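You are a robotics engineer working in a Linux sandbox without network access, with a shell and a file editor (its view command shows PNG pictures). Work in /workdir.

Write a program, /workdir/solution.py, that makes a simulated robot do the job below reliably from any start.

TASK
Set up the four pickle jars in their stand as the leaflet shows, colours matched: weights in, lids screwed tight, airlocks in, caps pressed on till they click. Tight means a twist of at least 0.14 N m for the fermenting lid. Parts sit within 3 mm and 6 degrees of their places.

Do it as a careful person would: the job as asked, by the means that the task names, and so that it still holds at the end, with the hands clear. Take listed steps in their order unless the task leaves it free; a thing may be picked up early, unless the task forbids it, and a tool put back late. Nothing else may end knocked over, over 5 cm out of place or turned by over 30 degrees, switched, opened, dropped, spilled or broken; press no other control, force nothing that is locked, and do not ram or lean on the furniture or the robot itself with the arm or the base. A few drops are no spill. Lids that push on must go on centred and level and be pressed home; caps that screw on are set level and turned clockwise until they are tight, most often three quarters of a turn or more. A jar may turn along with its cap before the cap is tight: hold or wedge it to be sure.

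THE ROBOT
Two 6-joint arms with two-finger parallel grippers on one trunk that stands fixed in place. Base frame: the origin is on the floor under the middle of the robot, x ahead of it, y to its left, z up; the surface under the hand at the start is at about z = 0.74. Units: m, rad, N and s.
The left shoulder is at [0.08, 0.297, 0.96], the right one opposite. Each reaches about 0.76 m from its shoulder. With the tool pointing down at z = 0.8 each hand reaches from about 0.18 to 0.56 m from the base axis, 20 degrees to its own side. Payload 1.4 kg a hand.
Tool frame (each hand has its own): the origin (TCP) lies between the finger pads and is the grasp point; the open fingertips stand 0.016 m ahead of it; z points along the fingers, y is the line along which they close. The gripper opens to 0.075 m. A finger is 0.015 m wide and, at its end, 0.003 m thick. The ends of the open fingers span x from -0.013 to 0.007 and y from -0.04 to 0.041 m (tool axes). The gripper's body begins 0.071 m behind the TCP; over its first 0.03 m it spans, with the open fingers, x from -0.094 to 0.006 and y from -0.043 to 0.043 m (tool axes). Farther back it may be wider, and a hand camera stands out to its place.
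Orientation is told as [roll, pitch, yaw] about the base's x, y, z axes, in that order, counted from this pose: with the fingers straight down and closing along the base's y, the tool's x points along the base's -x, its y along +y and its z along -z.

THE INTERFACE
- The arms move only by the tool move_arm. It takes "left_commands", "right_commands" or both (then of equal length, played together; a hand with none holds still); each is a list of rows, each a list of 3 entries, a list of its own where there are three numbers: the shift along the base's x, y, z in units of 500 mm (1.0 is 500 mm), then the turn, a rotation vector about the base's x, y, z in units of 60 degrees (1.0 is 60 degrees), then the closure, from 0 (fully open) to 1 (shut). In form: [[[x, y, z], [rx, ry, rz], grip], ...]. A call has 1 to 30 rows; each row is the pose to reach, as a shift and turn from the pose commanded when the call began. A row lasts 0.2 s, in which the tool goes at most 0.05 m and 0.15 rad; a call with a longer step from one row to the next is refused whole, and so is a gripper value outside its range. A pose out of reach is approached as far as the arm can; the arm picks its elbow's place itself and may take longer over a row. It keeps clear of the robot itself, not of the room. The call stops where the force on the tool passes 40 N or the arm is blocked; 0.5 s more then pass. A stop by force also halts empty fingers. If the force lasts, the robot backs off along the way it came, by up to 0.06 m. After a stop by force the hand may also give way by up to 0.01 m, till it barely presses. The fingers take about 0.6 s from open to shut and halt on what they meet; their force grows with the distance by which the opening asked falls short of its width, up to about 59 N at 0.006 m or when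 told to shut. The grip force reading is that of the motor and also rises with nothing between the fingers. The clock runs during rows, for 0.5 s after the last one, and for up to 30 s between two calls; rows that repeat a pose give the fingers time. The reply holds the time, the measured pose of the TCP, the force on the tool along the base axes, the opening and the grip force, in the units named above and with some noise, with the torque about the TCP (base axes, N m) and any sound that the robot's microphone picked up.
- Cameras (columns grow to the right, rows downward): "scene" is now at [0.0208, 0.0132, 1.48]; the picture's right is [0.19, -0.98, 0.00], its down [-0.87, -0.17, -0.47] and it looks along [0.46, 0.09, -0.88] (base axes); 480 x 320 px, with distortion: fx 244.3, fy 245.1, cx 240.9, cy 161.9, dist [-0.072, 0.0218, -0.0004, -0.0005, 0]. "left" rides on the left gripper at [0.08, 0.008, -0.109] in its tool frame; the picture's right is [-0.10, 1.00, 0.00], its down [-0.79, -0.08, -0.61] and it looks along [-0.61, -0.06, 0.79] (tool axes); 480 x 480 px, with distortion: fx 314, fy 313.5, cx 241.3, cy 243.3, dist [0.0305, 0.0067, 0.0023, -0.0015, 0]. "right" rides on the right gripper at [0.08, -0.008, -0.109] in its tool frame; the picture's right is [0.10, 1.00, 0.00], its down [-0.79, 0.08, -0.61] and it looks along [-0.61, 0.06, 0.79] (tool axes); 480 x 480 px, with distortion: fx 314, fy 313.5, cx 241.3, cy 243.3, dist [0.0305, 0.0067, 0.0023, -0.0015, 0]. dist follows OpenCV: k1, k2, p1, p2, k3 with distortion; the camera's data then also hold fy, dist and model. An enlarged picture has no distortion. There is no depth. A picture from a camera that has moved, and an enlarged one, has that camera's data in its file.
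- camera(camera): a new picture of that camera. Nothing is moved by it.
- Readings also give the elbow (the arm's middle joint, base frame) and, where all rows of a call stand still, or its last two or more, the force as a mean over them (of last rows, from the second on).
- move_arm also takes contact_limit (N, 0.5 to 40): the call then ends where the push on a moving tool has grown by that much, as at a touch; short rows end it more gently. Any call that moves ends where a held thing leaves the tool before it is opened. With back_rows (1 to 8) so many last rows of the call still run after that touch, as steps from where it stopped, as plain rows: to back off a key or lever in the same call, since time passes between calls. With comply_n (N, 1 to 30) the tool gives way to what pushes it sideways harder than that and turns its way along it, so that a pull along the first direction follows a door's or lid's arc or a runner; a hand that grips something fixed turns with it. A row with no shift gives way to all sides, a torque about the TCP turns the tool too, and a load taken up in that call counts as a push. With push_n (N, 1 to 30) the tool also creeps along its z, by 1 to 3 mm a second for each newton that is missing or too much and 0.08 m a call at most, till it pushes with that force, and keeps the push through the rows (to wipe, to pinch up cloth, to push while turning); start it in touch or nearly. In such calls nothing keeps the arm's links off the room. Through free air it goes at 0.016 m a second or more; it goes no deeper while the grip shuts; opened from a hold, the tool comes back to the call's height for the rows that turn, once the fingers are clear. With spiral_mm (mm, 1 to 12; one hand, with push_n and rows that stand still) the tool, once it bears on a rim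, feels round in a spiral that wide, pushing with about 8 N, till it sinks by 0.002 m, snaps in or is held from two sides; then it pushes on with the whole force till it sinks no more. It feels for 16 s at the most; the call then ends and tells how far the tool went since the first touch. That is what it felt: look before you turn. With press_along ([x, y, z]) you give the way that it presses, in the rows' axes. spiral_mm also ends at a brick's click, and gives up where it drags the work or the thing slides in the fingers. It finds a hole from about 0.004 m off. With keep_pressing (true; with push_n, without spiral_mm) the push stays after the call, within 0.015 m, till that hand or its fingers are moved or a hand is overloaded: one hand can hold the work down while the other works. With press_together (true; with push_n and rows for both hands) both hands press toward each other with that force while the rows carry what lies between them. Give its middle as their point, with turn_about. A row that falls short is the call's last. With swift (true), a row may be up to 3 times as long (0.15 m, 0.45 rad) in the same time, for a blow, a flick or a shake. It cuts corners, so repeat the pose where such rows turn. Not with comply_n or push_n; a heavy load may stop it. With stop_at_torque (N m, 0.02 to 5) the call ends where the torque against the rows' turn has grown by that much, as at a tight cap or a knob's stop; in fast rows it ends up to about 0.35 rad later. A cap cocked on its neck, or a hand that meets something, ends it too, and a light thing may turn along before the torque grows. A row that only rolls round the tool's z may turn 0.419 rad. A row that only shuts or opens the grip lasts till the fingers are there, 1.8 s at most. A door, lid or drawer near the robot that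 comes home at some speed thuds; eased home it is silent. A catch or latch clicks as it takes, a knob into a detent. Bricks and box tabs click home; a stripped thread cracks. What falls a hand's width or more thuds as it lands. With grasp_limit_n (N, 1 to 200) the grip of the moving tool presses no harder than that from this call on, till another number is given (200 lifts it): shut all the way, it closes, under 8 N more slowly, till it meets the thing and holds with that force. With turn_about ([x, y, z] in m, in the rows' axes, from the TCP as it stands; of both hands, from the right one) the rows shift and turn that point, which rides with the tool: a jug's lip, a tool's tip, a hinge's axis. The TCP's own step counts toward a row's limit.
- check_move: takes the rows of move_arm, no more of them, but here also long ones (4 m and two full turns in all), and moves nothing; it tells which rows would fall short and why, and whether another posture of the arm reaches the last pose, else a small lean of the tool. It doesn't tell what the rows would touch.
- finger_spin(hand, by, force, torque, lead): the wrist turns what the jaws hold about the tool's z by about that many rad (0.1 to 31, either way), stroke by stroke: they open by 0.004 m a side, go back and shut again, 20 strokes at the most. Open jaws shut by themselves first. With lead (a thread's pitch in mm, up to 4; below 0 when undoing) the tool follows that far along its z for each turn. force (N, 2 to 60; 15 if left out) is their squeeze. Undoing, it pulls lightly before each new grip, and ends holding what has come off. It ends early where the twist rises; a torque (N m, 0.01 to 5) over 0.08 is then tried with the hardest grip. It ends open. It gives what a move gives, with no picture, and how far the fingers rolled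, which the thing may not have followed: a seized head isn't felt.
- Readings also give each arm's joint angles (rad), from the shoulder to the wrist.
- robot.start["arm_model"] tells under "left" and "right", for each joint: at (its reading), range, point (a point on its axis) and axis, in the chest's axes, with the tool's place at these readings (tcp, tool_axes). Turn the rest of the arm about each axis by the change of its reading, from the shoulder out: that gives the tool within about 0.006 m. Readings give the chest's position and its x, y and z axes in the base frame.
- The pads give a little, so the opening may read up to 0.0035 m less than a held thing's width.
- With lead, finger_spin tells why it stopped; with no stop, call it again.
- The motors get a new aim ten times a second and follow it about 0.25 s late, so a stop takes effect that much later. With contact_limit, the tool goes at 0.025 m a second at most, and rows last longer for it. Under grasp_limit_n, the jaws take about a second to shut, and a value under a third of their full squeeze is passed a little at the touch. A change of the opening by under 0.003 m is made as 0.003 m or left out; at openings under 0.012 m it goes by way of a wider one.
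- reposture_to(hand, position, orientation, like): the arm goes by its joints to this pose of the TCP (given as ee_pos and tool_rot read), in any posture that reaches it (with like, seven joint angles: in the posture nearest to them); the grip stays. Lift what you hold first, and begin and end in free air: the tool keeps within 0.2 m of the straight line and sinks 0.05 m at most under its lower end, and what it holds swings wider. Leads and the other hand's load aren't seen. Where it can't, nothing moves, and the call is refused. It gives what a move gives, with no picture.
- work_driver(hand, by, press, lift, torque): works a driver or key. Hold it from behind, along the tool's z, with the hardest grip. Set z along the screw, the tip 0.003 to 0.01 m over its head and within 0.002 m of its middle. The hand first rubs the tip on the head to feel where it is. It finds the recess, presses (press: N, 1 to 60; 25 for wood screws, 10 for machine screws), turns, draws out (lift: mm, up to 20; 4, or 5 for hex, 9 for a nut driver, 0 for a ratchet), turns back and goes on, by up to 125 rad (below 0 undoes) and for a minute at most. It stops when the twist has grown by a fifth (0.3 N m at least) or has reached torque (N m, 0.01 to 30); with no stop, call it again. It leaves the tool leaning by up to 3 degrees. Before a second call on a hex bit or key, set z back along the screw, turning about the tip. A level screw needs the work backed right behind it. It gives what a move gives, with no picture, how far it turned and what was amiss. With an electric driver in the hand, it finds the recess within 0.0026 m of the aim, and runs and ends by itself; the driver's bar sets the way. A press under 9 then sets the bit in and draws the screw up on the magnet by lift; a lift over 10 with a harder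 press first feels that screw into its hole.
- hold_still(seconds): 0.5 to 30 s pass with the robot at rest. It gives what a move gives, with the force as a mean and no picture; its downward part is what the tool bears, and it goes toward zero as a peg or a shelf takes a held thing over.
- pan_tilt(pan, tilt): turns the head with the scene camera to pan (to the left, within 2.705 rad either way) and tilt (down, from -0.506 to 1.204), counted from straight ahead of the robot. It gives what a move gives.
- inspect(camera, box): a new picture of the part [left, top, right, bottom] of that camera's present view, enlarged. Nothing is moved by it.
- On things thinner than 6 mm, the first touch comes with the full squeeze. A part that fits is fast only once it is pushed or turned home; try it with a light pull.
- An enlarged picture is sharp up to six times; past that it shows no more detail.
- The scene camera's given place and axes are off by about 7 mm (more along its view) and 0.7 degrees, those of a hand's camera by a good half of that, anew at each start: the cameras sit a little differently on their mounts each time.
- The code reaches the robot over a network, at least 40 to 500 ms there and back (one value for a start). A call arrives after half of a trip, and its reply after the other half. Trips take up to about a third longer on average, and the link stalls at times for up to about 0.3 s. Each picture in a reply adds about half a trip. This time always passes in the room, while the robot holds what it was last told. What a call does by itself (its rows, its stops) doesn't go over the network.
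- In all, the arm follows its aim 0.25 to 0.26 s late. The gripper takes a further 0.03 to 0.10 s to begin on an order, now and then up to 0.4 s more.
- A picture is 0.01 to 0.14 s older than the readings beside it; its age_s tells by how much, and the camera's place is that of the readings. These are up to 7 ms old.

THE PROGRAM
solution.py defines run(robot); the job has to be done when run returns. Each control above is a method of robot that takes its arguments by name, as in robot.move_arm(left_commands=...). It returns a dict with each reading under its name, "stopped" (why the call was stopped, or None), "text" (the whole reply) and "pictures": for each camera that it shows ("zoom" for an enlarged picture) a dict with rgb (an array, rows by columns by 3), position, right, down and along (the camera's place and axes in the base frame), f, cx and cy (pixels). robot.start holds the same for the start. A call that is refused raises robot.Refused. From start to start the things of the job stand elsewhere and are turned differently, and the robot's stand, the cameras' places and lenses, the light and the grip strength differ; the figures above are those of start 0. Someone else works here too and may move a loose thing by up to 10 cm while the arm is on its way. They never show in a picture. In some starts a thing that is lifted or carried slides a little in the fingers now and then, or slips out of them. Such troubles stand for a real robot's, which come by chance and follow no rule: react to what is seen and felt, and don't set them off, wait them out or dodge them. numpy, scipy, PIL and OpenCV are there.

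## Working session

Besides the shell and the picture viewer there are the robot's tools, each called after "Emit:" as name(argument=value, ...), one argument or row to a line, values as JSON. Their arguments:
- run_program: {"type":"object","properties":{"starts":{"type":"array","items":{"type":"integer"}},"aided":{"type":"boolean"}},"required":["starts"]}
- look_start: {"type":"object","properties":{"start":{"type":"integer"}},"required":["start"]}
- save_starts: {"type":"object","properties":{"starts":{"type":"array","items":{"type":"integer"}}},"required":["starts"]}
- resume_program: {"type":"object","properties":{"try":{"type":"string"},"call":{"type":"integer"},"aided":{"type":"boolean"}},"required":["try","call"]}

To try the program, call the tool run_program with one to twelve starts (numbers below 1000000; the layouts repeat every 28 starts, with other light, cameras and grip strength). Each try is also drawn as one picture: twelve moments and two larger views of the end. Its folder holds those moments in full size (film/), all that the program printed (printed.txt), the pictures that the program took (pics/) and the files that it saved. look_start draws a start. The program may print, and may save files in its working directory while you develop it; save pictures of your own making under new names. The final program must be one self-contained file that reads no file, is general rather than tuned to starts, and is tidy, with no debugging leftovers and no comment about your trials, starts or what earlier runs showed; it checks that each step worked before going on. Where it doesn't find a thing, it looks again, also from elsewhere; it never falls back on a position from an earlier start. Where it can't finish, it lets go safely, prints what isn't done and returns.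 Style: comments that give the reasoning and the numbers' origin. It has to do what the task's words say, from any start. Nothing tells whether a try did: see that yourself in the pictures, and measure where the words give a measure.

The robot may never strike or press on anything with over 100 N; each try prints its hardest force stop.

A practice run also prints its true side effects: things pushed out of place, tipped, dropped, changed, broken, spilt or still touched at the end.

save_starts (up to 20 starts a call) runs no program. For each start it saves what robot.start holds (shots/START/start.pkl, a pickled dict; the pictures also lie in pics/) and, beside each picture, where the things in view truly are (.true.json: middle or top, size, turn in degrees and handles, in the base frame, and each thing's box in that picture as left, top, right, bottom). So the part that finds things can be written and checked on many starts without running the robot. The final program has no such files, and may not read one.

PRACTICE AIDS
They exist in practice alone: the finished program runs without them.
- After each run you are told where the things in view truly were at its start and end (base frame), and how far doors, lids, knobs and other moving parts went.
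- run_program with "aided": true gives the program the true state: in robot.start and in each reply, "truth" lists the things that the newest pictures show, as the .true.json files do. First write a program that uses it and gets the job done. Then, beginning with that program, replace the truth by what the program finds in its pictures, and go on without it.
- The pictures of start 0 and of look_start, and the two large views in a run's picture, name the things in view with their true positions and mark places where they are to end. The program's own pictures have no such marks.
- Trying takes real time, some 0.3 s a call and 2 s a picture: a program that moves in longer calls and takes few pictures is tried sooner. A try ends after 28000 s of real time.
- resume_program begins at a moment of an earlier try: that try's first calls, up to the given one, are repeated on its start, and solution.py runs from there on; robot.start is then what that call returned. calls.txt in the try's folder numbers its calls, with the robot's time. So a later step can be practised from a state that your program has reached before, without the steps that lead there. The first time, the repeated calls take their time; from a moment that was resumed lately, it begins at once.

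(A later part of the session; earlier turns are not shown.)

```bash
cd /workdir && ls && wc -l src/*.py && diff -r src src_030 | head -100 && ls runs 2>/dev/null | tail -5
```

```text
am.py
am2.py
am3.py
ba.py
dev.py
devlib.py
dv.py
e1.py
e2.py
e3.py
e4.py
ed.py
ev.py
exp.py
fk.py
flip.py
fr.py
hb.py
kin.py
lagfit.py
lint.py
mk.py
mk.sh
mont.py
ov.py
pan.py
pathchk.py
pics
rect.py
runs
shots
sn.py
solution.py
src
src_020
src_021
src_026
src_028
src_030
start0
t1.py
t10.py
t11.py
t12.py
t13.py
t2.py
t3.py
t4.py
t5.py
t6.py
t7.py
t8.py
t9.py
tb.py
tb2.py
tmp
tr.sh
ts.py
view.py
wb.py
why.py
x1.py
x2.py
x3.py
x4.py
xd.py
xf.py
xg.py
xl.py
xp.py
xs.py
zv.py
    85 src/a_base.py
   165 src/b_shapes.py
   170 src/c_vision.py
   115 src/d_model.py
   300 src/e_world.py
   442 src/f_survey.py
   186 src/g_control.py
   351 src/h_plan.py
   604 src/i_job.py
  2418 total
diff -r src/f_survey.py src_030/f_survey.py
228,230c228
<         # A held airlock may have the leaflet behind it, against which its clear shell hardly shows.
<         faint = thing.kind == "airlock" and thing.holder is camera
<         bounds = (0.62, 0.75) if thing is self.stand else (0.33 if faint else SEEN, 0.65)
---
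>         bounds = (0.62, 0.75) if thing is self.stand else (SEEN, 0.65)
diff -r src/h_plan.py src_030/h_plan.py
21d20
< # Ends that stop short of the axis hold by friction alone, so that is the last resort.
23c22
<            "airlock": [(0.068, 0.005), (0.07, 0.0), (0.07, -0.003), (0.07, -0.006)], "cap": [(0.0105, 0.004)]}
---
>            "airlock": [(0.068, 0.005), (0.07, 0.0)], "cap": [(0.0105, 0.004)]}
114c113
<             cost += 0 if self.firm else np.interp(self.hold.depth, (-0.006, 0.0, 0.005), (30, 3, 2))
---
>             cost += 0 if self.firm else 3 - 200 * min(self.hold.depth, 0.005)
207c206
<             tilts = usual.tilts[-1] + np.array([-5, -3.5, -2.5, -1.5, 0, 1.5])
---
>             tilts = usual.tilts[-1] + np.array([-5, -2.5, 0, 1.5])
031_start190
031_start200
031_start228
032_start172
032_start228
```

```bash
cd /workdir && cat src/h_plan.py
```

```text
# ------------------------------------------------------------------------------------------------
# Planning: which hand takes a thing and how, by way of which free places, and along which path.
# ------------------------------------------------------------------------------------------------

# height: of the grip on the thing; depth: from the fingertip back to the grip; width: what is
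# gripped; opening: of the fingers round it; force: of the grip (N); load: the thing's weight (N);
# tilts: the leans (degrees) at which the fingers' sloping edges and the hand stay off thing and table.
# A jar is held below its neck, a weight by its knob, an airlock below its rim. At 30 N a part stays
# put in the fingers while it is pushed in, and keeps its shape.
Hold = collections.namedtuple("Hold", "height depth width opening force load tilts")
HOLD = {"jar": Hold(0.070, 0.016, 0.056, 0.075, 45, 2.4, range(10, 71, 10)),
        "weight": Hold(0.0185, 0.007, 0.014, 0.032, 30, 0.3, range(10, 56, 5)),
        "lid": Hold(0.0105, 0.008, 0.060, 0.075, 30, 0.1, range(10, 56, 5)),
        "airlock": Hold(0.060, 0.012, 0.030, 0.048, 30, 0.1, range(10, 76, 5)),
        "cap": Hold(0.0095, 0.007, 0.036, 0.052, 30, 0.0, range(10, 56, 5))}
# The shut fingertips on a flat thing's top.
TOUCH = {kind: Hold(HEIGHT[kind], 0.0, 0.0, 0.0, 0, 0.0, range(10, 56, 5)) for kind in ("weight", "lid", "cap")}
# With the fingers' very ends, and higher up, a hand reaches farther: heights and depths of such grips.
# Ends that stop short of the axis hold by friction alone, so that is the last resort.
STRETCH = {"jar": [(0.072, 0.012)], "weight": [(0.0195, 0.004)], "lid": [(0.012, 0.004)],
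           "airlock": [(0.068, 0.005), (0.07, 0.0), (0.07, -0.003), (0.07, -0.006)], "cap": [(0.0105, 0.004)]}
HEADINGS = sorted(np.arange(-105, 106, 15) * DEG, key=abs)  # of the lean, from straight away from the shoulder
SIDEWAYS = np.array([0, 10, -10, 20, -20]) * DEG  # about the axis of a thing that lies on its side
NEAR, WIDE = 0.004, 0.015  # m kept from other things: at a grasp, and on the way
STACK_TOP = {"jar": 0.105, "weight": 0.105, "lid": 0.108, "airlock": 0.18, "cap": 0.185}  # in the stand, over the table
LIFT = 0.03  # a thing is first lifted this far, and looked at
REGRASP = 3.0  # the cost of setting a thing down on the way, against that of awkward poses
# The robot itself: the plate, and the arms' feet on it.
TRUNK = [Block((0, 0), 0, PLATE_CORNER[:2], PLATE_CORNER[2]),
         *(Block(yaw_axis(hand), 0, (0, 0), 1.0, 0.07) for hand in SIDE)]


class Room:
    """All that a hand must keep clear of, but for the things that it is working on."""

    def __init__(self, world, without=(), extra=()):
        table = world.table
        corners = table.middle + (lattice(*np.outer(table.half, (-1, 1)), [0]) @ about(2, table.heading).T)[:, :2]
        # Walls stand 0.04 m beyond the table's right edge, and behind its far one.
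        walls = [Block((0.5, np.sort(corners[:, 1])[1] - 1.025), 0, (2, 1), 3.0),
                 Block((np.sort(corners[:, 0])[2] + 1.0, 0), 0, (1, 2), 3.0)]
        self.blocks = [block_of(thing) for thing in world.known() if thing.holder is None and thing not in without]
        self.blocks += [*filter(None, (world.leaflet, world.rack)), *TRUNK, *walls, *extra]
        self.middle, self.half, self.top, self.radius, heading = map(np.array, zip(*(
            (block.middle, block.half, block.top, block.radius, block.heading) for block in self.blocks)))
        self.cos, self.sin = np.cos(heading), np.sin(heading)

    def distances(self, points):
        """From each point to the nearest block; negative within."""
        x, y = points[:, :1] - self.middle[:, 0], points[:, 1:2] - self.middle[:, 1]
        u = np.abs(x * self.cos + y * self.sin) - self.half[:, 0]
        v = np.abs(y * self.cos - x * self.sin) - self.half[:, 1]
        flat = np.hypot(np.maximum(u, 0), np.maximum(v, 0)) + np.minimum(np.maximum(u, v), 0) - self.radius
        over = points[:, 2:] - self.top
        return (np.hypot(np.maximum(flat, 0), np.maximum(over, 0)) + np.minimum(np.maximum(flat, over), 0)).min(1)

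    def clearance(self, arm, tool, width, load=np.zeros((0, 3)), slack=0.0):
        """How far the hand, and the points of its load, stay from all else; -1 if out of reach."""
        posture = arm.posture_for(tool, slack)
        if posture is None:
            return -1.0
        links = np.vstack([arm.base(posture.points[2:5]), tool([-0.044, 0, -0.12])])
        hand, lowest = np.vstack([BULK, fingers(round(width, 3))]), tool(np.vstack([BULK, load]))[:, 2].min()
        distances = self.distances(np.vstack([links, tool(np.vstack([hand, load]))]))
        gap = min(distances[:4].min() - LINK_RADIUS, distances[4:].min(), lowest - TABLE_Z)
        if tool.p[0] < 0.32:  # the robot guards its plate by the readings, which differ from the true pose
            read = Posture(arm.hand, posture.q - arm.deflection(posture.q)).tool(hand)
            gap = min(gap, (np.abs(read) - PLATE_CORNER).max(1).min())
        return gap


@functools.lru_cache(None)
def fingers(width):
    return np.vstack([finger_points(width, side) for side in (1, -1)])


class Grasp:
    """A hand's hold on a round thing. The fingers close square to its axis and lean from it by tilt.
    Only a firm hold is good for fitting; the others just bring a thing to a better place."""

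    def __init__(self, arm, kind, tilt, hold, firm=True, roll=0.0):
        self.arm, self.kind, self.tilt, self.hold, self.firm = arm, kind, tilt, hold, firm
        self.lowest = TABLE_Z - 0.001  # for the fingertips
        self.point = np.array([0.004, 0, 0.016]) + hold.depth * np.array([-0.3, 0, -0.95])  # up the finger's middle
        R = leaning(0.0, tilt) @ about(2, roll)
        self.hand = Pose(UP * hold.height - R @ self.point, R)  # the tool in the thing's frame, at heading 0

    def as_held(self):
        """The same hold, as the thing truly sits in the fingers."""
        held, hand = copy.copy(self), self.arm.held.local.inv()
        held.hand = Pose(R=about(2, np.arctan2(*hand.R[:2, 1]))) @ hand
        held.lowest = TABLE_Z - 0.01  # a thing that has slid up must still be set down; the soft joints give that much
        return held

    def tool(self, pose, heading):
        return Pose(pose.p, (pose.R if is_lying(pose) else EYE) @ about(2, heading)) @ self.hand

    def rise(self, pose):
        """How far above the grasp the fingertips pass over the thing, with 12 mm to spare."""
        top = RADIUS[self.kind] if is_lying(pose) else HEIGHT[self.kind] - self.hold.height
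        return top + self.hold.depth + 0.012

    def best(self, room, pose):
        """The cost and the tool's pose of the best way to have this hold on a thing at pose."""
        offset = pose.p - yaw_axis(self.arm.hand)
        away = np.pi * (self.tilt < 0) if is_lying(pose) else np.arctan2(offset[1], offset[0])
        best, slack = (np.inf, None), 0.0 if self.firm else 0.03
        for turn in SIDEWAYS if is_lying(pose) else HEADINGS:
            tool = self.tool(pose, away + turn)
            # Least awkward: the wrist right over the grip (at 10 degrees), and little sway in it.
            cost = ((np.arccos(-tool.z[2]) - 10 * DEG) / (50 * DEG)) ** 2 + (turn / (70 * DEG)) ** 2
            cost += 0 if self.firm else np.interp(self.hold.depth, (-0.006, 0.0, 0.005), (30, 3, 2))
            if cost > best[0] or tool(fingers(self.hold.opening))[:, 2].min() < self.lowest:
                continue
            gap = min(room.clearance(self.arm, tool, self.hold.opening, slack=slack), 0.03)
            above = tool.moved(UP * self.rise(pose))
            if gap > NEAR and room.clearance(self.arm, above, self.hold.opening, slack=slack) > NEAR:
                # Near a straight elbow, the joints' friction can read as a force that stops the arm.
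                elbow = self.arm.posture_for(tool, slack).q[2]
                cost += (0.007 / gap) ** 2 + (0.4 / (elbow - 0.2)) ** 2 + 100 * max(0.56 - elbow, 0)
                best = min(best, (cost, tool), key=lambda each: each[0])
        return best

    def sweep(self, room, pose):
        """The widest run of headings, the anticlockwise end first, through which this hold can turn a thing."""
        offset = pose.p - yaw_axis(self.arm.hand)
        headings = np.arctan2(offset[1], offset[0]) + np.arange(90, -91, -5) * DEG
        free = [room.clearance(self.arm, tool, self.hold.opening, slack=-0.1) > 0.008
                and self.arm.posture_for(tool.moved(UP * (self.rise(pose) + 0.01)), 0.0) is not None
                for tool in (self.tool(pose, heading) for heading in headings)]
        runs = [list(headings[list(run)]) for ok, run in itertools.groupby(range(len(free)), free.__getitem__) if ok]
        return max(runs, key=len, default=[])


def polar(arm, tool):
    """A tool's pose as distance, bearing and height about the arm's yaw axis, and three angles."""
    offset = tool.p - yaw_axis(arm.hand)
    bearing = np.arctan2(offset[1], offset[0])
    angles = Rotation.from_matrix(about(2, -bearing) @ tool.R @ TOOL_DOWN).as_euler("ZXY")
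    return np.r_[norm(offset[:2]), bearing, tool.p[2], angles]


def from_polar(arm, values):
    out, bearing, height, heading, roll, pitch = values
    return Pose(yaw_axis(arm.hand) * [1, 1, 0] + about(2, bearing) @ [out, 0, height],
                about(2, bearing + heading) @ about(0, roll) @ about(1, pitch) @ TOOL_DOWN)


def find_path(room, arm, start, goal, width, load):
    """Tool poses, a row each: up, round the yaw axis (which keeps a load upright) and down. Or None."""
    def steps(a, b, pace):
        return max(norm(np.r_[b[0] - a[0], (b[1] - a[1]) * max(a[0], b[0]), b[2] - a[2]]) / pace,
                   norm(b[3:] - a[3:] + [b[1] - a[1], 0, 0]) / (3 * pace))

    def clear(a, b, least):
        count = int(steps(a, b, 0.012)) + 2
        return all(room.clearance(arm, from_polar(arm, a + part * (b - a)), width, load, 0.055) > least
                   for part in np.linspace(0, 1, count)[:0:-1])

    def exits(tool, height):
        """Where the tool can rise to. Far out it has to draw in or to lean more; close by, to move out."""
        end, least = polar(arm, tool), min(WIDE, max(room.clearance(arm, tool, width, load, 0.055), 0.0) - 0.003)
        overs = [end + [np.clip(0.25 - end[0], -pull, pull), 0, max(height - end[2], 0), 0, 0, -lean * DEG]
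                 for lean in (0, 10, 20) for pull in (0, 0.015, 0.04, 0.1, 0.2)]
        overs.sort(key=lambda over: arm.is_stretched(from_polar(arm, over)))
        return list(itertools.islice((over for over in overs if clear(end, over, least)), 3))

    for height in min(start.p[2], goal.p[2]) + np.arange(0.01, 0.33, 0.03):
        for over in itertools.product(exits(start, height), exits(goal, height)):
            if clear(*over, WIDE - 0.0031):
                corners = [polar(arm, start), *over, polar(arm, goal)]
                return [from_polar(arm, a + part * (b - a)) for a, b in zip(corners, corners[1:])
                        if steps(a, b, 1) > 1e-4 for part in eased(steps(a, b, 0.03))]
    return None


# One carry: the tool's pose at each end, where the thing is to be then, and whether that is its place.
Leg = collections.namedtuple("Leg", "cost grasp pick put pose final")


class Planner:
    def __init__(self, world):
        self.world = world
        self.tried = []  # things and grasps since the last step that went well
        self.vetted = {}  # where each thing lay when it was found to stay within reach

    def distrust(self, thing, grasp):
        """How often much the same grasp has just gone wrong on this thing."""
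        return sum(other is thing and used.arm is grasp.arm and abs(used.tilt - grasp.tilt) < 8 * DEG
                   for other, used in self.tried)

    def tries(self, thing):
        return sum(other is thing for other, _ in self.tried)

    def grasps(self, kind, hold=None, **options):
        hold = hold or HOLD[kind]
        return [Grasp(arm, kind, tilt * DEG, hold, **options)
                for arm in self.world.arms.values() for tilt in hold.tilts]

    def all_grasps(self, thing):
        """The usual holds on a thing, those at full stretch, and any others that its state calls for."""
        kind, usual = thing.kind, HOLD[thing.kind]
        grasps = self.grasps(kind)
        for height, depth in STRETCH[kind]:
            tilts = usual.tilts[-1] + np.array([-5, -3.5, -2.5, -1.5, 0, 1.5])
            grasps += self.grasps(kind, usual._replace(height=height, depth=depth, tilts=tuple(tilts)), firm=False)
        grasps += self.grasps(kind, usual._replace(tilts=(0, -10, -20)), firm=False)  # for things close to the robot
        if is_lying(thing.pose):  # it is gripped from above, so the lean from its axis is near a right angle
            tilts = tuple(side * tilt for side in (1, -1) for tilt in range(30, 151, 15))
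            for height in (usual.height, 0.55 * HEIGHT[kind]):
                grasps += self.grasps(kind, usual._replace(height=height, depth=0.007, tilts=tilts), firm=False)
        if thing.holder:
            thing.holder.grasp = thing.holder.grasp.as_held()
            grasps.append(thing.holder.grasp)
        return grasps

    def choices(self, grasps, room, pose):
        found = {grasp: grasp.best(room, pose) for grasp in grasps}
        return {grasp: each for grasp, each in found.items() if each[1] is not None}

    def starts(self, thing, grasps):
        """The ways to take a thing, or the one in which it is held."""
        if thing.holder:
            return {thing.holder.grasp: (0.0, thing.holder.tool)}
        found = self.choices(grasps, Room(self.world, [thing]), thing.pose)
        return {grasp: (cost + 0.5 * self.distrust(thing, grasp), tool) for grasp, (cost, tool) in found.items()}

    def cheapest(self, thing, legs):
        """The cheapest of these legs for which there is a way, or None."""
        room = Room(self.world, [thing])
        for leg in sorted(legs, key=lambda leg: leg.cost)[:8]:
            load = (leg.pick.inv() @ thing.pose)(envelope(thing.kind))
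            start = leg.pick if thing.holder else leg.pick.moved(UP * LIFT)
            if find_path(room, leg.grasp.arm, start, leg.put.moved(UP * 0.045), leg.grasp.hold.width, load) is not None:
                return leg
        return None

    def later_room(self, thing):
        """The room when this thing's turn comes: the earlier kinds are off the table and in the stand."""
        kinds, world = list(STACK_TOP), self.world
        gone = [other for kind in kinds[:kinds.index(thing.kind) + 1] for other in world.known(kind)]
        stacks = [Block(world.stand.pose([x, 0, 0]), 0, (0, 0), TABLE_Z + top, RADIUS[kind])
                  for x in POCKET_X.values() for kind, top in list(STACK_TOP.items())[:kinds.index(thing.kind) + 1]]
        return Room(world, gone, stacks)

    def hemmed_in(self, kind):
        """Things of later kinds that could not be taken any more from behind the filled stand."""
        kinds = list(STACK_TOP)
        for thing in (thing for later in kinds[kinds.index(kind) + 1:] for thing in self.world.known(later)):
            if thing.seat is None and norm(self.vetted.get(thing, 0) - thing.pose.p) > 0.01:
                if self.choices(self.all_grasps(thing), self.later_room(thing), thing.pose):
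                    self.vetted[thing] = thing.pose.p
                else:
                    yield thing

    def in_the_way(self, thing):
        """Neighbours, still where they were found, without which a thing could be taken."""
        grasps = self.all_grasps(thing)
        return [other for other in self.world.parts() if other is not thing and not other.seat and not other.set_aside
                and norm(other.middle - thing.middle) < 0.25
                and self.choices(grasps, Room(self.world, [thing, other]), thing.pose)]

    def rake(self, thing):
        """A flat thing that can't be gripped is drawn, under the shut fingertips, to where it can be.
        With the camera rolled aside they reach 35 mm farther than a grip."""
        if thing.kind not in TOUCH or thing.holder or is_lying(thing.pose):
            return None
        room, grasps, legs = Room(self.world, [thing]), self.grasps(thing.kind), []
        tips = [grasp for roll in (-90, 0, 90) for grasp in self.grasps(thing.kind, TOUCH[thing.kind], roll=roll * DEG)]
        starts = self.starts(thing, tips)
        for heading in np.arange(0, 360, 30) * DEG:
            shifts = np.outer(np.arange(0.01, 0.13, 0.01), about(2, heading)[:, 0])
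            shifts = shifts[np.logical_and.accumulate(room.distances(thing.pose.p + shifts) > RADIUS[thing.kind] + NEAR)]
            poses = [thing.pose.moved(shift) for shift in shifts]
            # It is drawn 10 mm farther than it has to be, since it may slip.
            last = next((i + 1 for i, pose in enumerate(poses[:-1]) if self.choices(grasps, room, pose)), 0)
            for grasp, (cost, tool) in starts.items() if last else []:
                if all(room.clearance(grasp.arm, tool.moved(shift), 0.0) > NEAR for shift in shifts[:last + 1]):
                    legs.append(Leg(cost + 0.2 * last, grasp, tool, tool.moved(shifts[last]), poses[last], False))
        return min(legs, key=lambda leg: leg.cost, default=None)

    def turning(self, lid):
        """A grasp that can turn a seated lid by long strokes, and their headings. Upright, it can push harder."""
        room = Room(self.world, self.world.stack(lid.seat))
        sweeps = {grasp: grasp.sweep(room, Pose(lid.pose.p)) for grasp in self.grasps("lid")}
        merits = {grasp: min(len(sweep), 26) - grasp.tilt / (2 * DEG) - 10 * self.distrust(lid, grasp)
                  for grasp, sweep in sweeps.items() if len(sweep) >= 6}
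        if not merits:
            raise NoWay(f"no hand has room to turn the {lid}")
        grasp = max(merits, key=merits.get)
        return grasp, sweeps[grasp]

    def pressing(self, cap):
        """A way to set the shut fingertips on a seated cap, and the tool's pose."""
        found = self.choices(self.grasps("cap", TOUCH["cap"]), Room(self.world, self.world.stack(cap.seat)), cap.pose)
        if not found:
            raise NoWay("no hand has room to press the cap")
        grasp = min(found, key=lambda grasp: found[grasp][0] + 0.5 * self.distrust(cap, grasp))
        return grasp, found[grasp][1]

    def aside(self, thing):
        """A carry to a free place from which the thing can be taken in its turn."""
        grasps, room, later = self.all_grasps(thing), Room(self.world, [thing]), self.later_room(thing)
        starts, legs = self.starts(thing, grasps), []
        for pose in self.free_places(thing, room) if starts else []:
            rest = min((cost for cost, _ in self.choices(grasps, later, pose).values()), default=None)
            if rest is not None and (thing.holder or norm(pose.p - thing.pose.p) > 0.06):
                legs += [Leg(starts[grasp][0] + cost + rest, grasp, starts[grasp][1], tool, pose, False)
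                         for grasp, (cost, tool) in self.choices(starts, room, pose).items()]
        return self.cheapest(thing, legs)

    def free_places(self, thing, room):
        """Poses on bare table, well apart, the roomiest and handiest first."""
        points = lattice(np.arange(0.26, 0.66, 0.015), np.arange(-0.45, 0.46, 0.015), [TABLE_Z])
        size = HEIGHT[thing.kind] / 2 if is_lying(thing.pose) else RADIUS[thing.kind]
        gaps = np.minimum(room.distances(points), -self.world.table.outside(points)) - size
        merit = np.minimum(gaps, 0.06) - 0.1 * np.linalg.norm(points[:, :2] - (0.36, 0), axis=1)
        places = []
        for point in points[[i for i in np.argsort(-merit) if gaps[i] > 0.018]]:
            if len(places) < 14 and all(norm(point - other) > 0.055 for other in places):
                places.append(point)
        poses = [Pose(point) for point in places]
        if is_lying(thing.pose):
            poses += [lying(point, heading * DEG, thing.kind) for point in places[:6] for heading in range(0, 360, 45)]
        return poses

    def direct(self, starts, ends, goal):
        return [Leg(starts[grasp][0] + cost, grasp, starts[grasp][1], tool, goal, True)
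                for grasp, (cost, tool) in ends.items() if grasp in starts]

    def indirect(self, thing, grasps, starts, ends):
        """First legs of the ways that set the thing down once or twice."""
        room = Room(self.world, [thing])
        places = [(pose, self.choices(grasps, room, pose)) for pose in self.free_places(thing, room)]
        onward = {grasp: cost for grasp, (cost, _) in ends.items()}  # with this grasp, what is left to pay
        legs = []
        for _ in range(2):
            later = dict(onward)
            for pose, holds in places:
                rests = [cost + onward.get(grasp, np.inf) for grasp, (cost, _) in holds.items()]
                rest = REGRASP + min(rests, default=np.inf)
                for grasp, (cost, tool) in holds.items():
                    later[grasp] = min(later.get(grasp, np.inf), cost + rest)
                    if grasp in starts and rest < np.inf:
                        legs.append(Leg(starts[grasp][0] + cost + rest, grasp, starts[grasp][1], tool, pose, False))
            if legs:
                break
            onward = later
        return legs
```

```bash
cd /workdir && cat src/i_job.py
```

```text
# ------------------------------------------------------------------------------------------------
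# The job.
# ------------------------------------------------------------------------------------------------

# In the leaflet's order. on: what a thing sits on; height: of its foot over that one's; depth: how far below
# the rim that is; loose: how much higher it is let go, or stands until it is home; within: below that it
# counts as in; play: sideways, as a sigma. The heights are measured on parts that are home.
Seat = collections.namedtuple("Seat", "on height depth loose within play")
SEAT = {"jar": Seat("stand", 0.0105, 0.0155, 0.0, 0.006, 0.0006),
        "weight": Seat("jar", 0.069, 0.026, 0.002, 0.012, 0.0012),
        "lid": Seat("jar", 0.081, 0.014, 0.005, 0.008, 0.0005),
        "airlock": Seat("lid", 0.015, 0.011, 0.003, 0.005, 0.0005),
        "cap": Seat("airlock", 0.0635, 0.0105, 0.002, 0.004, 0.0005)}
# Where a seat is tried, one after the other: along the fingers' lean, and across it, where pictures tell more.
ASIDE = 0.001 * np.array([[0, 0], [0, 0], [-1.8, 0], [1.8, 0], [-3.6, 0], [3.6, 0], [0, 1.5], [0, -1.5]])
# The lid needs 0.14 N m. The wrist's friction adds up to 0.09 to the reading, so both bounds lie that much higher.
FREE_TORQUE, TIGHT_TORQUE = 0.11, 0.24
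EMPTY = 0.004  # the opening of fingers that have shut on nothing
PATIENCE = 12  # mishaps that one step of the leaflet may have
CRUISE = TABLE_Z + HEIGHT["jar"] + 0.03  # an empty hand passes over whatever may have been moved into its way

# Views of the table: distance, inward bearing and height of the tool, its turn and its lean (degrees).
TOUR = ((0.30, 40, 0.97, 0, 3), (0.38, 45, 0.95, -30, 15), (0.33, 5, 0.96, 30, 0), (0.25, -10, 0.94, 0, -3),
        (0.36, -30, 0.95, 10, 5), (0.44, 10, 0.94, 0, 25))


def parked(arm):
    """High, and drawn back to its own side, an arm hides nothing from the head."""
    return from_polar(arm, [0.26, (-25 if arm.hand == "right" else 40) * DEG, 1.16, 0, 0, -45 * DEG])


class Job:
    def __init__(self, robot):
        self.robot, self.world = robot, World(robot, Arm)
        self.planner = Planner(self.world)
        self.doubted = None  # the thing that is being worked on
        self.mapped = self.sure = False  # whether the room has been seen at all, and since the last mishap
        self.wary = True  # whether a neighbour that seems to be gone is a reason to look round

    @property
    def troubles(self):
        return Mishap, self.robot.Refused, np.linalg.LinAlgError, cv2.error

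    # Looking round.

    def travel(self, arm, goal):
        held = arm.held
        load = held.local(envelope(held.kind)) if held else np.zeros((0, 3))
        width = max(arm.width, (1 - arm.closure) * FULL_WIDTH)
        path = find_path(Room(self.world), arm, arm.tool, goal, width, load)
        if path is None:
            raise NoWay(f"the {arm.hand} arm finds no free way")
        if path:
            arm.follow(path)

    def park(self, arms):
        for arm in arms:
            if norm(arm.tool.p - parked(arm).p) > 0.05:
                self.travel(arm, parked(arm))

    def begin(self):
        """The first look. The head then stays as it is: its pictures are enlarged instead."""
        world = self.world
        self.park(world.arms.values())
        if world.head is None:
            world.read(self.robot.pan_tilt(pan=0.0, tilt=0.95))
            world.head = Head(world.belief, self.robot.camera(camera="scene")["pictures"]["scene"])
        picture = world.panorama()
        world.map_room(picture)
        world.find_stand(picture)
        world.observe(picture, world.head)
        world.search([picture])
        world.find_rack(picture)
        world.observe(picture, world.head)
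        self.tour(picture)
        self.mapped = True

    def tour(self, panorama, doubts=()):
        """Views from many postures show what the head can't see, and how each arm differs from its readings."""
        world, pictures = self.world, [panorama]
        for arm in world.arms.values():
            side, first = SIDE[arm.hand], len(pictures)
            for out, bearing, height, turn, tilt in TOUR:
                view = from_polar(arm, [out, side * bearing * DEG, height, side * turn * DEG, 0, -tilt * DEG])
                try:
                    self.travel(arm, view)
                except NoWay:
                    continue
                pictures.append(world.through_hand(arm))
                if len(pictures) <= first + 3:
                    world.align(pictures[-1], arm)
                world.observe(pictures[-1], arm, most=12)
            self.park([arm])
        for picture in pictures:
            if world.stand.local is None:
                world.find_stand(picture)
        world.review(pictures)
        world.search_again(pictures, doubts)
        trace("missing", [str(thing) for thing in world.things if thing.local is None])

    def survey(self):
        """With both arms out of the way, check all that is known and look for what is not."""
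        world = self.world
        self.park(world.arms.values())
        picture = world.panorama()
        world.find_stand(picture)
        self.find_fallen()
        verdicts, lost = world.observe(picture, world.head), []
        for thing in sorted(world.parts(), key=lambda thing: list(SEAT).index(thing.kind)):
            verdict = verdicts.get(thing)
            unproven = thing is self.doubted and not verdict
            if not thing.holder and (verdict is False or thing.parent in lost or unproven):
                lost.append(thing)
        trace("LOST", [(str(thing), thing.pose.p, verdicts.get(thing)) for thing in lost])
        for thing in lost:
            if not thing.seat:
                thing.forget()
        world.search_again([picture], lost)
        world.observe(picture, world.head)
        doubts = [thing for thing in lost if thing.seat and thing.misses > 1]
        elusive = self.planner.tries(self.doubted) % 3 == 2  # one view alone can't tell how far away a thing is
        wanting = doubts or elusive or len(world.known()) < len(world.things)
        if wanting and not any(arm.held for arm in world.arms.values()):
            self.tour(picture, doubts)
        self.wary, self.doubted = bool(lost), None
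        trace("missing", [str(thing) for thing in world.things if thing.local is None])

    def find_fallen(self):
        """A thing that slipped from the fingers may have fallen into its place. That is checked before the
        table is, since the head would take it for one that stands behind the stand."""
        world = self.world
        for thing in world.things:
            if (thing.local is None and thing.bound and thing.bound in self.open_places(thing.kind)
                    and not world.seated(thing.kind, thing.bound)):
                thing.seat = thing.bound
                self.assume_seated(thing)
                picture = world.through_head(thing.middle, 6)
                vote = world.vote([picture], thing.kind, thing.colour, thing.pose, world.scene(thing))
                trace("REP fallen", thing, vote)
                if vote < (0.52 if thing.kind == "weight" else 0.35):  # pale pickles alone pass for a weight up to 0.4
                    thing.forget()

    def look(self, arm, things, zoom=None):
        """Measure these things, and others near, with the hand's camera and the head's. Verdicts by thing."""
        world = self.world
        verdicts = world.observe(world.through_hand(arm), arm, things, most=7)
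        if zoom:
            picture = world.through_head(things[-1].middle, zoom)
            for thing, verdict in world.observe(picture, world.head, things, most=6).items():
                if verdict or verdicts.get(thing) is None:
                    verdicts[thing] = verdict
        for thing, verdict in verdicts.items():
            thing.misses = 0 if verdict else thing.misses + (verdict is False)
        check(things)
        return verdicts

    # Choosing what to do next.

    def done(self, kind, colour):
        thing = self.world.seated(kind, colour)
        return thing is not None and (thing.fast or kind not in ("lid", "cap"))

    def seat_pose(self, kind, colour):
        seat = SEAT[kind]
        return Pose(self.world.seated(seat.on, colour).pose([POCKET_X[colour] * (kind == "jar"), 0, seat.height]))

    def standoff(self, thing, colour):
        return thing.pose.p - self.seat_pose(thing.kind, colour).p

    def open_places(self, kind):
        """The colours at which all that comes before this kind is done, and this one is not."""
        earlier = list(SEAT)[:list(SEAT).index(kind)]
        return [colour for colour in COLOURS
                if all(self.done(each, colour) for each in earlier) and not self.done(kind, colour)]

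    def moves(self, kind):
        """What could be moved next, the best first: the thing, the colour of its place, and the leg or None."""
        world, planner = self.world, self.planner
        held = [arm.held for arm in world.arms.values() if arm.held]
        for thing in [] if held else planner.hemmed_in(kind):
            yield thing, None, planner.aside(thing) or planner.rake(thing)
        for thing in held:  # after two mishaps in one grip, a fresh grip is the better way on
            if planner.distrust(thing, thing.holder.grasp) > 1:
                yield thing, None, planner.aside(thing)
        goals = {colour: self.seat_pose(kind, colour) for colour in self.open_places(kind)}
        loose = [thing for thing in held or world.known(kind)
                 if thing.kind == kind and thing.seat is None and thing.colour in (None, *goals)]
        rooms = {colour: Room(world, world.stack(colour)) for colour in goals}
        grasps = {thing: planner.all_grasps(thing) for thing in loose}
        starts = {thing: planner.starts(thing, grasps[thing]) for thing in loose}
        pairs = [(thing, colour) for thing in loose if starts[thing]
                 for colour in goals if thing.colour in (None, colour)]

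        def ends(among, colour):
            return planner.choices([grasp for grasp in among if grasp.firm], rooms[colour], goals[colour])

        legs = {(thing, colour): planner.direct(starts[thing], ends(starts[thing], colour), goals[colour])
                for thing, colour in pairs}
        direct = [pair for pair in pairs if legs[pair]]

        def urgency(pair):  # first serve what has the fewest other partners
            partners = min(sum(other[i] is pair[i] for other in direct) for i in (0, 1))
            return partners, min(leg.cost for leg in legs[pair])

        for thing, colour in sorted(direct, key=urgency):
            yield thing, colour, planner.cheapest(thing, legs[thing, colour])
        for thing, colour in pairs:
            detours = planner.indirect(thing, grasps[thing], starts[thing], ends(grasps[thing], colour))
            yield thing, colour, planner.cheapest(thing, detours)
        for other in held or [other for thing in loose for other in planner.in_the_way(thing)]:
            yield other, None, planner.aside(other)
        for thing in loose:
            yield thing, None, planner.rake(thing)

    # Taking and letting go.

    def approach(self, thing, grasp, tool):
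        """Bring the open fingers round a thing, as tool is to it now; it may be moved meanwhile."""
        arm, planned, rise = grasp.arm, thing.pose, grasp.rise(thing.pose)
        self.park(other for other in self.world.arms.values() if other is not arm)
        arm.closure = 1 - grasp.hold.opening / FULL_WIDTH

        def at(height):
            if is_lying(planned):
                return (thing.pose @ planned.inv() @ tool).moved(UP * height)
            return tool.moved(thing.pose.p - planned.p + UP * height)

        high = next((height for height in np.linspace(max(rise, CRUISE - tool.p[2]), rise, 6)
                     if arm.posture_for(at(height), 0.0) is not None and not arm.is_stretched(at(height))), rise)
        self.travel(arm, at(high))
        for other, verdict in self.confirm(arm, thing, 3).items():
            if verdict is False and self.wary and other.seat is None and norm(other.middle - thing.middle) < 0.2:
                raise Mishap(f"the {other} is not where it was")
        if high > rise + 0.03:
            arm.glide(at(rise), 0.02)
            self.confirm(arm, thing, proof=False)
        arm.glide(at(rise))
        if is_lying(planned) and self.world.turn_round(self.world.through_hand(arm), thing):
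            raise Mishap(f"the {thing} lies the other way round")
        arm.glide(at(0.0))
        self.confirm(arm, thing, proof=False)
        arm.settle(Pose(), at(0.0), 0.0015)

    def confirm(self, arm, thing, zoom=None, proof=True):
        """See that a thing is where it should be. Without proof it is enough that nothing speaks against that."""
        verdicts = self.look(arm, [thing], zoom)
        if not verdicts.get(thing):
            arm.rest(3.0)  # a stretched arm may swing for so long
            verdicts = self.look(arm, [thing], 5)
        if verdicts.get(thing) is False or (proof and not verdicts.get(thing)):
            raise Mishap(f"the {thing} is not where it should be")
        return verdicts

    def check_hold(self, arm, others=(), zoom=None):
        """Measure how the held thing sits in the fingers; if it doesn't show there, it has slid farther."""
        thing = arm.held
        if arm.width < EMPTY:
            raise Mishap(f"the {thing} has slipped out of the fingers")
        verdicts = self.look(arm, [*others, thing], zoom)
        if verdicts.get(thing) is False:
            thing.loosen(4 * thing.freedom())
            verdicts = self.look(arm, [*others, thing], zoom)
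        return verdicts

    def take(self, thing, grasp):
        arm, hold = grasp.arm, grasp.hold
        arm.grip(hold.force)
        if abs(arm.width - hold.width) > 0.005:
            raise Mishap(f"the grip on the {thing} is {arm.width * 1000:.0f} mm wide")
        local = arm.tool.inv() @ thing.pose  # the pads centre it, and set its axis square to their travel
        local = Pose(local.p, rot(swing(local.z, local.z * [1, 0, 1])) @ local.R)
        local.p[1] = 0.0
        thing.put(arm.tool @ local, in_frame(arm.tool, [0.001, 0.0003, 0.001, 0.4 * DEG, DEG, 0.4 * DEG]), arm)
        arm.held, arm.grasp, arm.load, arm.point = thing, grasp, hold.load, local(UP * HEIGHT[thing.kind] / 2)

    def release(self, arm):
        """Let go of the held thing, which is in its seat or on the table."""
        thing, pose = arm.held, arm.held.pose
        arm.load = 0.0
        arm.press(0.0)
        arm.open_to(HOLD[thing.kind].width + (0.008 if thing.kind == "weight" else 0.02))
        arm.held = None
        if thing.seat:
            return self.assume_seated(thing)
        if is_lying(pose):
            pose = lying(thing.middle, np.arctan2(*pose.z[1::-1]), thing.kind)
        else:
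            pose = Pose(np.r_[pose.p[:2], TABLE_Z])
< truncated lines 291-301 >
... off a thing, and see that it has stayed."""
        grasp.arm.shift(UP * (grasp.rise(thing.pose) + 0.01))
        if thing.seat and thing.kind in ("jar", "weight"):
            if self.look(grasp.arm, [thing], 6).get(thing) is False:
                raise Mishap(f"the {thing} has not stayed in its place")
        else:
            self.confirm(grasp.arm, thing, 6)
        trace("REP seated", thing, thing.seat and (self.standoff(thing, thing.seat) * 1e3).round(1), round(np.arccos(min(1.0, thing.local.z[2])) / DEG, 1))

    def tool_for(self, thing, pose, like):
        """The tool's pose, turned as little as can be from like, that gives the held thing this pose."""
        R = rot(swing(like.R @ thing.local.z, pose.z)) @ like.R
        return Pose(pose.p - R @ thing.local.p, R)

    def set_down(self, thing, leg):
        arm = thing.holder
        self.travel(arm, self.tool_for(thing, leg.pose, leg.put).moved(UP * 0.03))
        self.check_hold(arm, zoom=3)
        arm.glide(self.tool_for(thing, leg.pose, leg.put), 0.006, free=False)
        arm.press(2.0)

    def touch(self, thing, grasp, tool):
        """Set the shut fingertips on a thing's top."""
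        arm = grasp.arm
        arm.sounds = ""
        self.approach(thing, grasp, tool.moved(UP * 0.006))
        arm.point = grasp.point
        arm.shift(-UP * 0.006, free=False)
        arm.sink(5.0, 0.006)

    def rake(self, thing, leg):
        """Draw a thing over the table; the pads grip its top better than the table grips its foot."""
        arm, shift = leg.grasp.arm, leg.put.p - leg.pick.p
        self.touch(thing, leg.grasp, leg.pick)
        arm.glide(arm.tool.moved(shift), 0.006, push=5.0, free=False)
        arm.press(0.0)
        thing.put(thing.pose.moved(shift), sliding(thing.kind, thing.pose, 0.008))
        self.withdraw(thing, leg.grasp)

    # Fitting.

    def sight(self, thing, colour, zoom):
        """Measure the held thing against what it goes into."""
        below, stand = self.world.seated(SEAT[thing.kind].on, colour), self.world.stand
        verdicts = self.check_hold(thing.holder, dict.fromkeys([stand, below]), zoom)
        if verdicts.get(thing) is False or abs(thing.holder.width - HOLD[thing.kind].width) > 0.005:
            raise Mishap(f"the {thing} is badly held")
        if not verdicts.get(below) and not verdicts.get(stand):
            raise Mishap(f"the {below} is not where it was")

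    def insert(self, thing, colour, leg):
        """Lower the held thing into its seat. If it stays on the rim, lift it, measure anew and try again."""
        arm, seat, lean = thing.holder, SEAT[thing.kind], leg.put.z * [1, 1, 0]

        def over(gap, aside=0.0):
            tool = self.tool_for(thing, self.seat_pose(thing.kind, colour), leg.put)
            if arm.posture_for(tool, 0.08) is None:
                raise Mishap(f"the {thing} sits too far askew in the fingers")
            return tool.moved(UP * gap + aside)

        self.travel(arm, over(seat.depth + 0.03))
        self.sight(thing, colour, 4)
        for along, across in ASIDE:
            # Leaning fingers come down about a millimetre beyond their aim, as the wrist lags.
            aside = along * unit(lean) + across * leg.put.R[:, 1] - 0.001 * lean
            arm.glide(over(seat.depth + 0.008))
            self.sight(thing, colour, 6)
            arm.settle(thing.local, over(seat.depth + 0.003, aside) @ thing.local, 0.0005)
            check([thing])
            arm.glide(over(seat.loose, aside), 0.004, free=False)
            trace("REP down", thing, round(leg.grasp.tilt / DEG), (self.standoff(thing, colour) * 1e3).round(1))
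            height = self.standoff(thing, colour)[2]
            if thing.kind != "weight" and height < seat.depth - 0.001:
                arm.sink(4.0, height)
            trace("REP sunk", thing, (self.standoff(thing, colour) * 1e3).round(1))
            if thing.kind in ("airlock", "cap") and not arm.heard_click():  # these may slide in the fingers instead
                arm.press(0.0)
                thing.loosen(thing.freedom())
                self.sight(thing, colour, 6)
                trace("REP seen", thing, (self.standoff(thing, colour) * 1e3).round(1), round(np.arccos(thing.pose.z[2]) / DEG, 1))
            if self.standoff(thing, colour)[2] < seat.within or arm.heard_click():
                thing.seat = colour
                return
            arm.press(0.0)
            thing.loosen(thing.freedom())
        raise Mishap(f"the {thing} does not go in")

    def centre(self, weight, grasp):
        """The jar leaves a weight over 2 mm of play, so it is let go in the very middle; anew if it then lies off."""
        arm, seat = grasp.arm, self.seat_pose("weight", weight.seat)
        for last in (False, False, True):
            arm.settle(weight.local, Pose(seat(UP * SEAT["weight"].loose), weight.pose.R), 0.0005, 0.0015)
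            trace("REP centred", (self.standoff(weight, weight.seat) * 1e3).round(1))
            tool = arm.tool.moved(-UP * self.standoff(weight, weight.seat)[2])
            self.release(arm)
            self.withdraw(weight, grasp)
            if last or norm(self.standoff(weight, weight.seat)[:2]) < 0.002:
                break
            arm.glide(tool, 0.006)
            self.take(weight, grasp)

    def twist(self, arm, axis, angle, push, stray):
        """Turn the tool clockwise about an upright axis, while its push down goes to so many newtons."""
        level, middle = arm.tool, arm.tool(arm.point)
        if arm.held:
            middle = arm.held.pose.p
            level = level.turned_about(middle, swing(arm.held.pose.z, UP))
        level = level.moved((axis - middle) * [1, 1, 0])
        pushes = arm.pushes(push, stray, int(np.ceil(abs(angle) / (4.5 * DEG))))
        turns = np.linspace(0, -angle, len(pushes) + 1)[1:]
        arm.follow([level.turned_about(axis, UP * turn) for turn in turns], push=pushes, free=False)

    def click(self, cap):
        """Press a cap home with the shut fingertips. A still arm that pushes so hard would count as blocked,
        so the hand turns to and fro a little."""
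        grasp, tool = self.planner.pressing(cap)
        arm = grasp.arm
        trace("PLAN click", grasp)
        self.planner.tried.append((cap, grasp))
        self.touch(cap, grasp, tool)
        for i, push in enumerate((10.0, 14.0, 18.0, 22.0, 26.0, 29.0)):
            try:
                self.twist(arm, cap.pose.p, (-1) ** i * 12 * DEG, push, STILL_STRAY)
            finally:
                cap.fast = arm.heard_click()
            trace("REP click", push, ((arm.tool(grasp.point) - cap.pose(UP * HEIGHT["cap"])) * 1e3).round(1), arm.force, arm.sounds)
            if cap.fast:
                break
        arm.press(0.0)
        self.assume_seated(cap)
        self.withdraw(cap, grasp)
        # A cap that stays silent under the full push twice, and is seen to be down, was home already.
        cap.fast |= self.planner.tries(cap) > 1 and self.standoff(cap, cap.seat)[2] < 0.001
        if not cap.fast:
            raise Mishap("the cap has not clicked")

    def strokes(self, lid, grasp, headings):
        """Each time it is asked, leaves the lid gripped at the first of these headings."""
        arm = grasp.arm
        self.approach(lid, grasp, grasp.tool(Pose(lid.pose.p), headings[0]))
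        while True:
            self.take(lid, grasp)
            arm.press(6.0)
            yield
            arm.follow([grasp.tool(Pose(lid.pose.p), heading) for heading in headings[::-1]])
            self.confirm(arm, lid)
            arm.settle(Pose(), grasp.tool(Pose(lid.pose.p), headings[0]), 0.002)

    def screw(self, lid):
        """Turn the lid, stroke by stroke. The jar would turn along, so at the end it is wedged into its pocket
        by a push on the lid: each newton down holds about 0.011 N m, and a slant presses it to the wall too."""
        jar, (grasp, headings) = self.world.seated("jar", lid.seat), self.planner.turning(lid)
        arm, start, torques = grasp.arm, lid.turned, [0.0]
        trace("PLAN screw", grasp, len(headings))
        self.planner.tried.append((lid, grasp))
        for _ in self.strokes(lid, grasp, headings):
            left = headings[0] - headings[-1]
            while left > 12 * DEG and not lid.fast:
                snug = sum(torque > FREE_TORQUE for torque in torques)
                angle, push, stray = min(left, (20 if snug else 45) * DEG), 10.0, STILL_STRAY
                if snug or lid.turned > 4 * np.pi:
                    arm.slant = 0.25 * (lid.turned > np.pi)  # so little tips no jar; the lid must be in its thread
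                    push, stray = min(28.0, 19.0 + 1.5 * snug, arm.most_push(TURNING_STRAY)), TURNING_STRAY
                self.twist(arm, jar.pose.p, angle, push, stray)
                left, lid.turned = left - angle, lid.turned + angle
                torques.append(arm.torque[2])
                trace("REP turn", round(lid.turned / DEG), round(arm.push, 1), arm.torque[2], (self.standoff(lid, lid.seat) * 1e3).round(1))
                lid.fast = min(torques[-2:]) > TIGHT_TORQUE
            self.release(arm)
            if lid.fast:
                break
            if lid.turned > start + 6 * np.pi:
                raise Mishap(f"the {lid} does not get tight")
        self.assume_seated(jar)
        self.withdraw(lid, grasp)
        # The thread is about 1.3 turns long. A lid that jams much sooner, and stands high, is cocked.
        if lid.turned < 300 * DEG and self.standoff(lid, lid.seat)[2] > 0.002:
            self.unscrew(lid, grasp, headings[::-1])
            raise Mishap(f"the {lid} was cocked")

    def unscrew(self, lid, grasp, headings):
        """Turn a lid back to a quarter turn before its start, where it drops level again."""
        axis, stroke = self.world.seated("jar", lid.seat).pose.p, headings[-1] - headings[0]
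        for _ in self.strokes(lid, grasp, headings):
            self.twist(grasp.arm, axis, -stroke, 20.0 if lid.fast else 4.0, TURNING_STRAY)
            self.release(grasp.arm)
            lid.fast, lid.turned = False, lid.turned - stroke
            if lid.turned < -np.pi / 2:
                break

    # The course of the job.

    def step(self, kind):
        """One carry, or the finishing of a thing that is loosely in its place."""
        if self.world.stand.local is None:
            raise NoWay("the stand is not found")
        for colour in self.open_places(kind):
            self.doubted = self.world.seated(kind, colour)
            if self.doubted:
                return self.screw(self.doubted) if kind == "lid" else self.click(self.doubted)
        move = next((move for move in self.moves(kind) if move[2]), None)
        if move is None:
            raise NoWay(f"no {kind} is found that can be brought to its place")
        self.carry(*move)

    def carry(self, thing, colour, leg):
        trace("PLAN", thing, thing.pose.p, colour, leg.grasp, leg.grasp.firm, round(leg.cost, 2), leg.final)
        arm, self.doubted = leg.grasp.arm, thing
        self.planner.tried.append((thing, leg.grasp))
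        if leg.grasp.hold in TOUCH.values():
            return self.rake(thing, leg)
        if not arm.held:
            self.approach(thing, leg.grasp, leg.pick)
            self.take(thing, leg.grasp)
            arm.shift(UP * LIFT)
            self.check_hold(arm)
        if leg.final:
            arm.sounds, thing.turned, thing.bound = "", 0.0, colour
            self.insert(thing, colour, leg)
            if thing.kind == "weight":
                return self.centre(thing, leg.grasp)
            if thing.kind == "airlock":
                arm.sink(9.0, self.standoff(thing, colour)[2] + 0.001)
            thing.fast = thing.kind == "cap" and arm.heard_click()
        else:
            self.set_down(thing, leg)
            thing.set_aside = True
        self.release(arm)
        self.withdraw(thing, leg.grasp)

    def recover(self):
        """Get the hands clear, and see how things stand."""
        self.get_clear()
        if self.mapped:
            self.survey()
        else:
            self.begin()
        self.sure = True

    def get_clear(self):
        """After a mishap: let go of what is seated, and lift the hands."""
        for arm in self.world.arms.values():
            thing = arm.held
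            if thing:
                arm.rest(1.5)  # time for the fingers to shut, if they are empty
            if thing and arm.width < EMPTY:
                arm.held, arm.load = None, 0.0
                thing.forget()
            elif thing and thing.seat:
                self.release(arm)
            if not arm.held and arm.closure == 1 and arm.width > EMPTY:
                arm.open_to(arm.width + 0.012)  # only a little, since the fingers may be within a jar
            top = max([CRUISE] + [block_of(other).top + 0.03 for other in self.world.known()
                                  if other.holder is None and block_of(other).outside(arm.tool.p) < 0.02])
            if arm.tool.p[2] < top:
                arm.glide(arm.attainable(arm.tool.moved(UP * (top - arm.tool.p[2])), STRETCHED), free=arm.aim_known)
            arm.find_aim()

    def stage(self, kind):
        """One step of the leaflet. After a mishap the job goes on from what it then sees."""
        mishaps = 0
        for _ in range(40):
            if not self.open_places(kind) or mishaps > PATIENCE:
                break
            try:
                if not self.sure:
                    self.recover()
                else:
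                    self.step(kind)
                    self.planner.tried.clear()
                    self.wary, self.doubted = True, None
            except self.troubles as trouble:
                trace("MISHAP", trouble)
                print(f"{trouble}; looking again")
                mishaps, self.sure = mishaps + (3 if isinstance(trouble, NoWay) else 1), False
            snapshot(self)

    def finish(self):
        """Put down whatever is still in a hand, draw the arms back, and look the result over."""
        for _ in range(3):
            try:
                self.get_clear()
                for thing in [arm.held for arm in self.world.arms.values() if arm.held]:
                    leg = self.planner.aside(thing)
                    if leg:
                        self.carry(thing, None, leg)
                return self.recover()
            except self.troubles as trouble:
                print(trouble)

    def undone(self):
        return [f"{colour} {kind}" for kind in SEAT for colour in COLOURS if not self.done(kind, colour)]


def run(robot):
    job = Job(robot)
    for _ in range(2):  # a second pass takes up what the last look found wanting
        for kind in SEAT:
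            job.stage(kind)
        job.finish()
        if not job.undone():
            print("All four jars are set up.")
            return
    print("Not done:", ", ".join(job.undone()))
```

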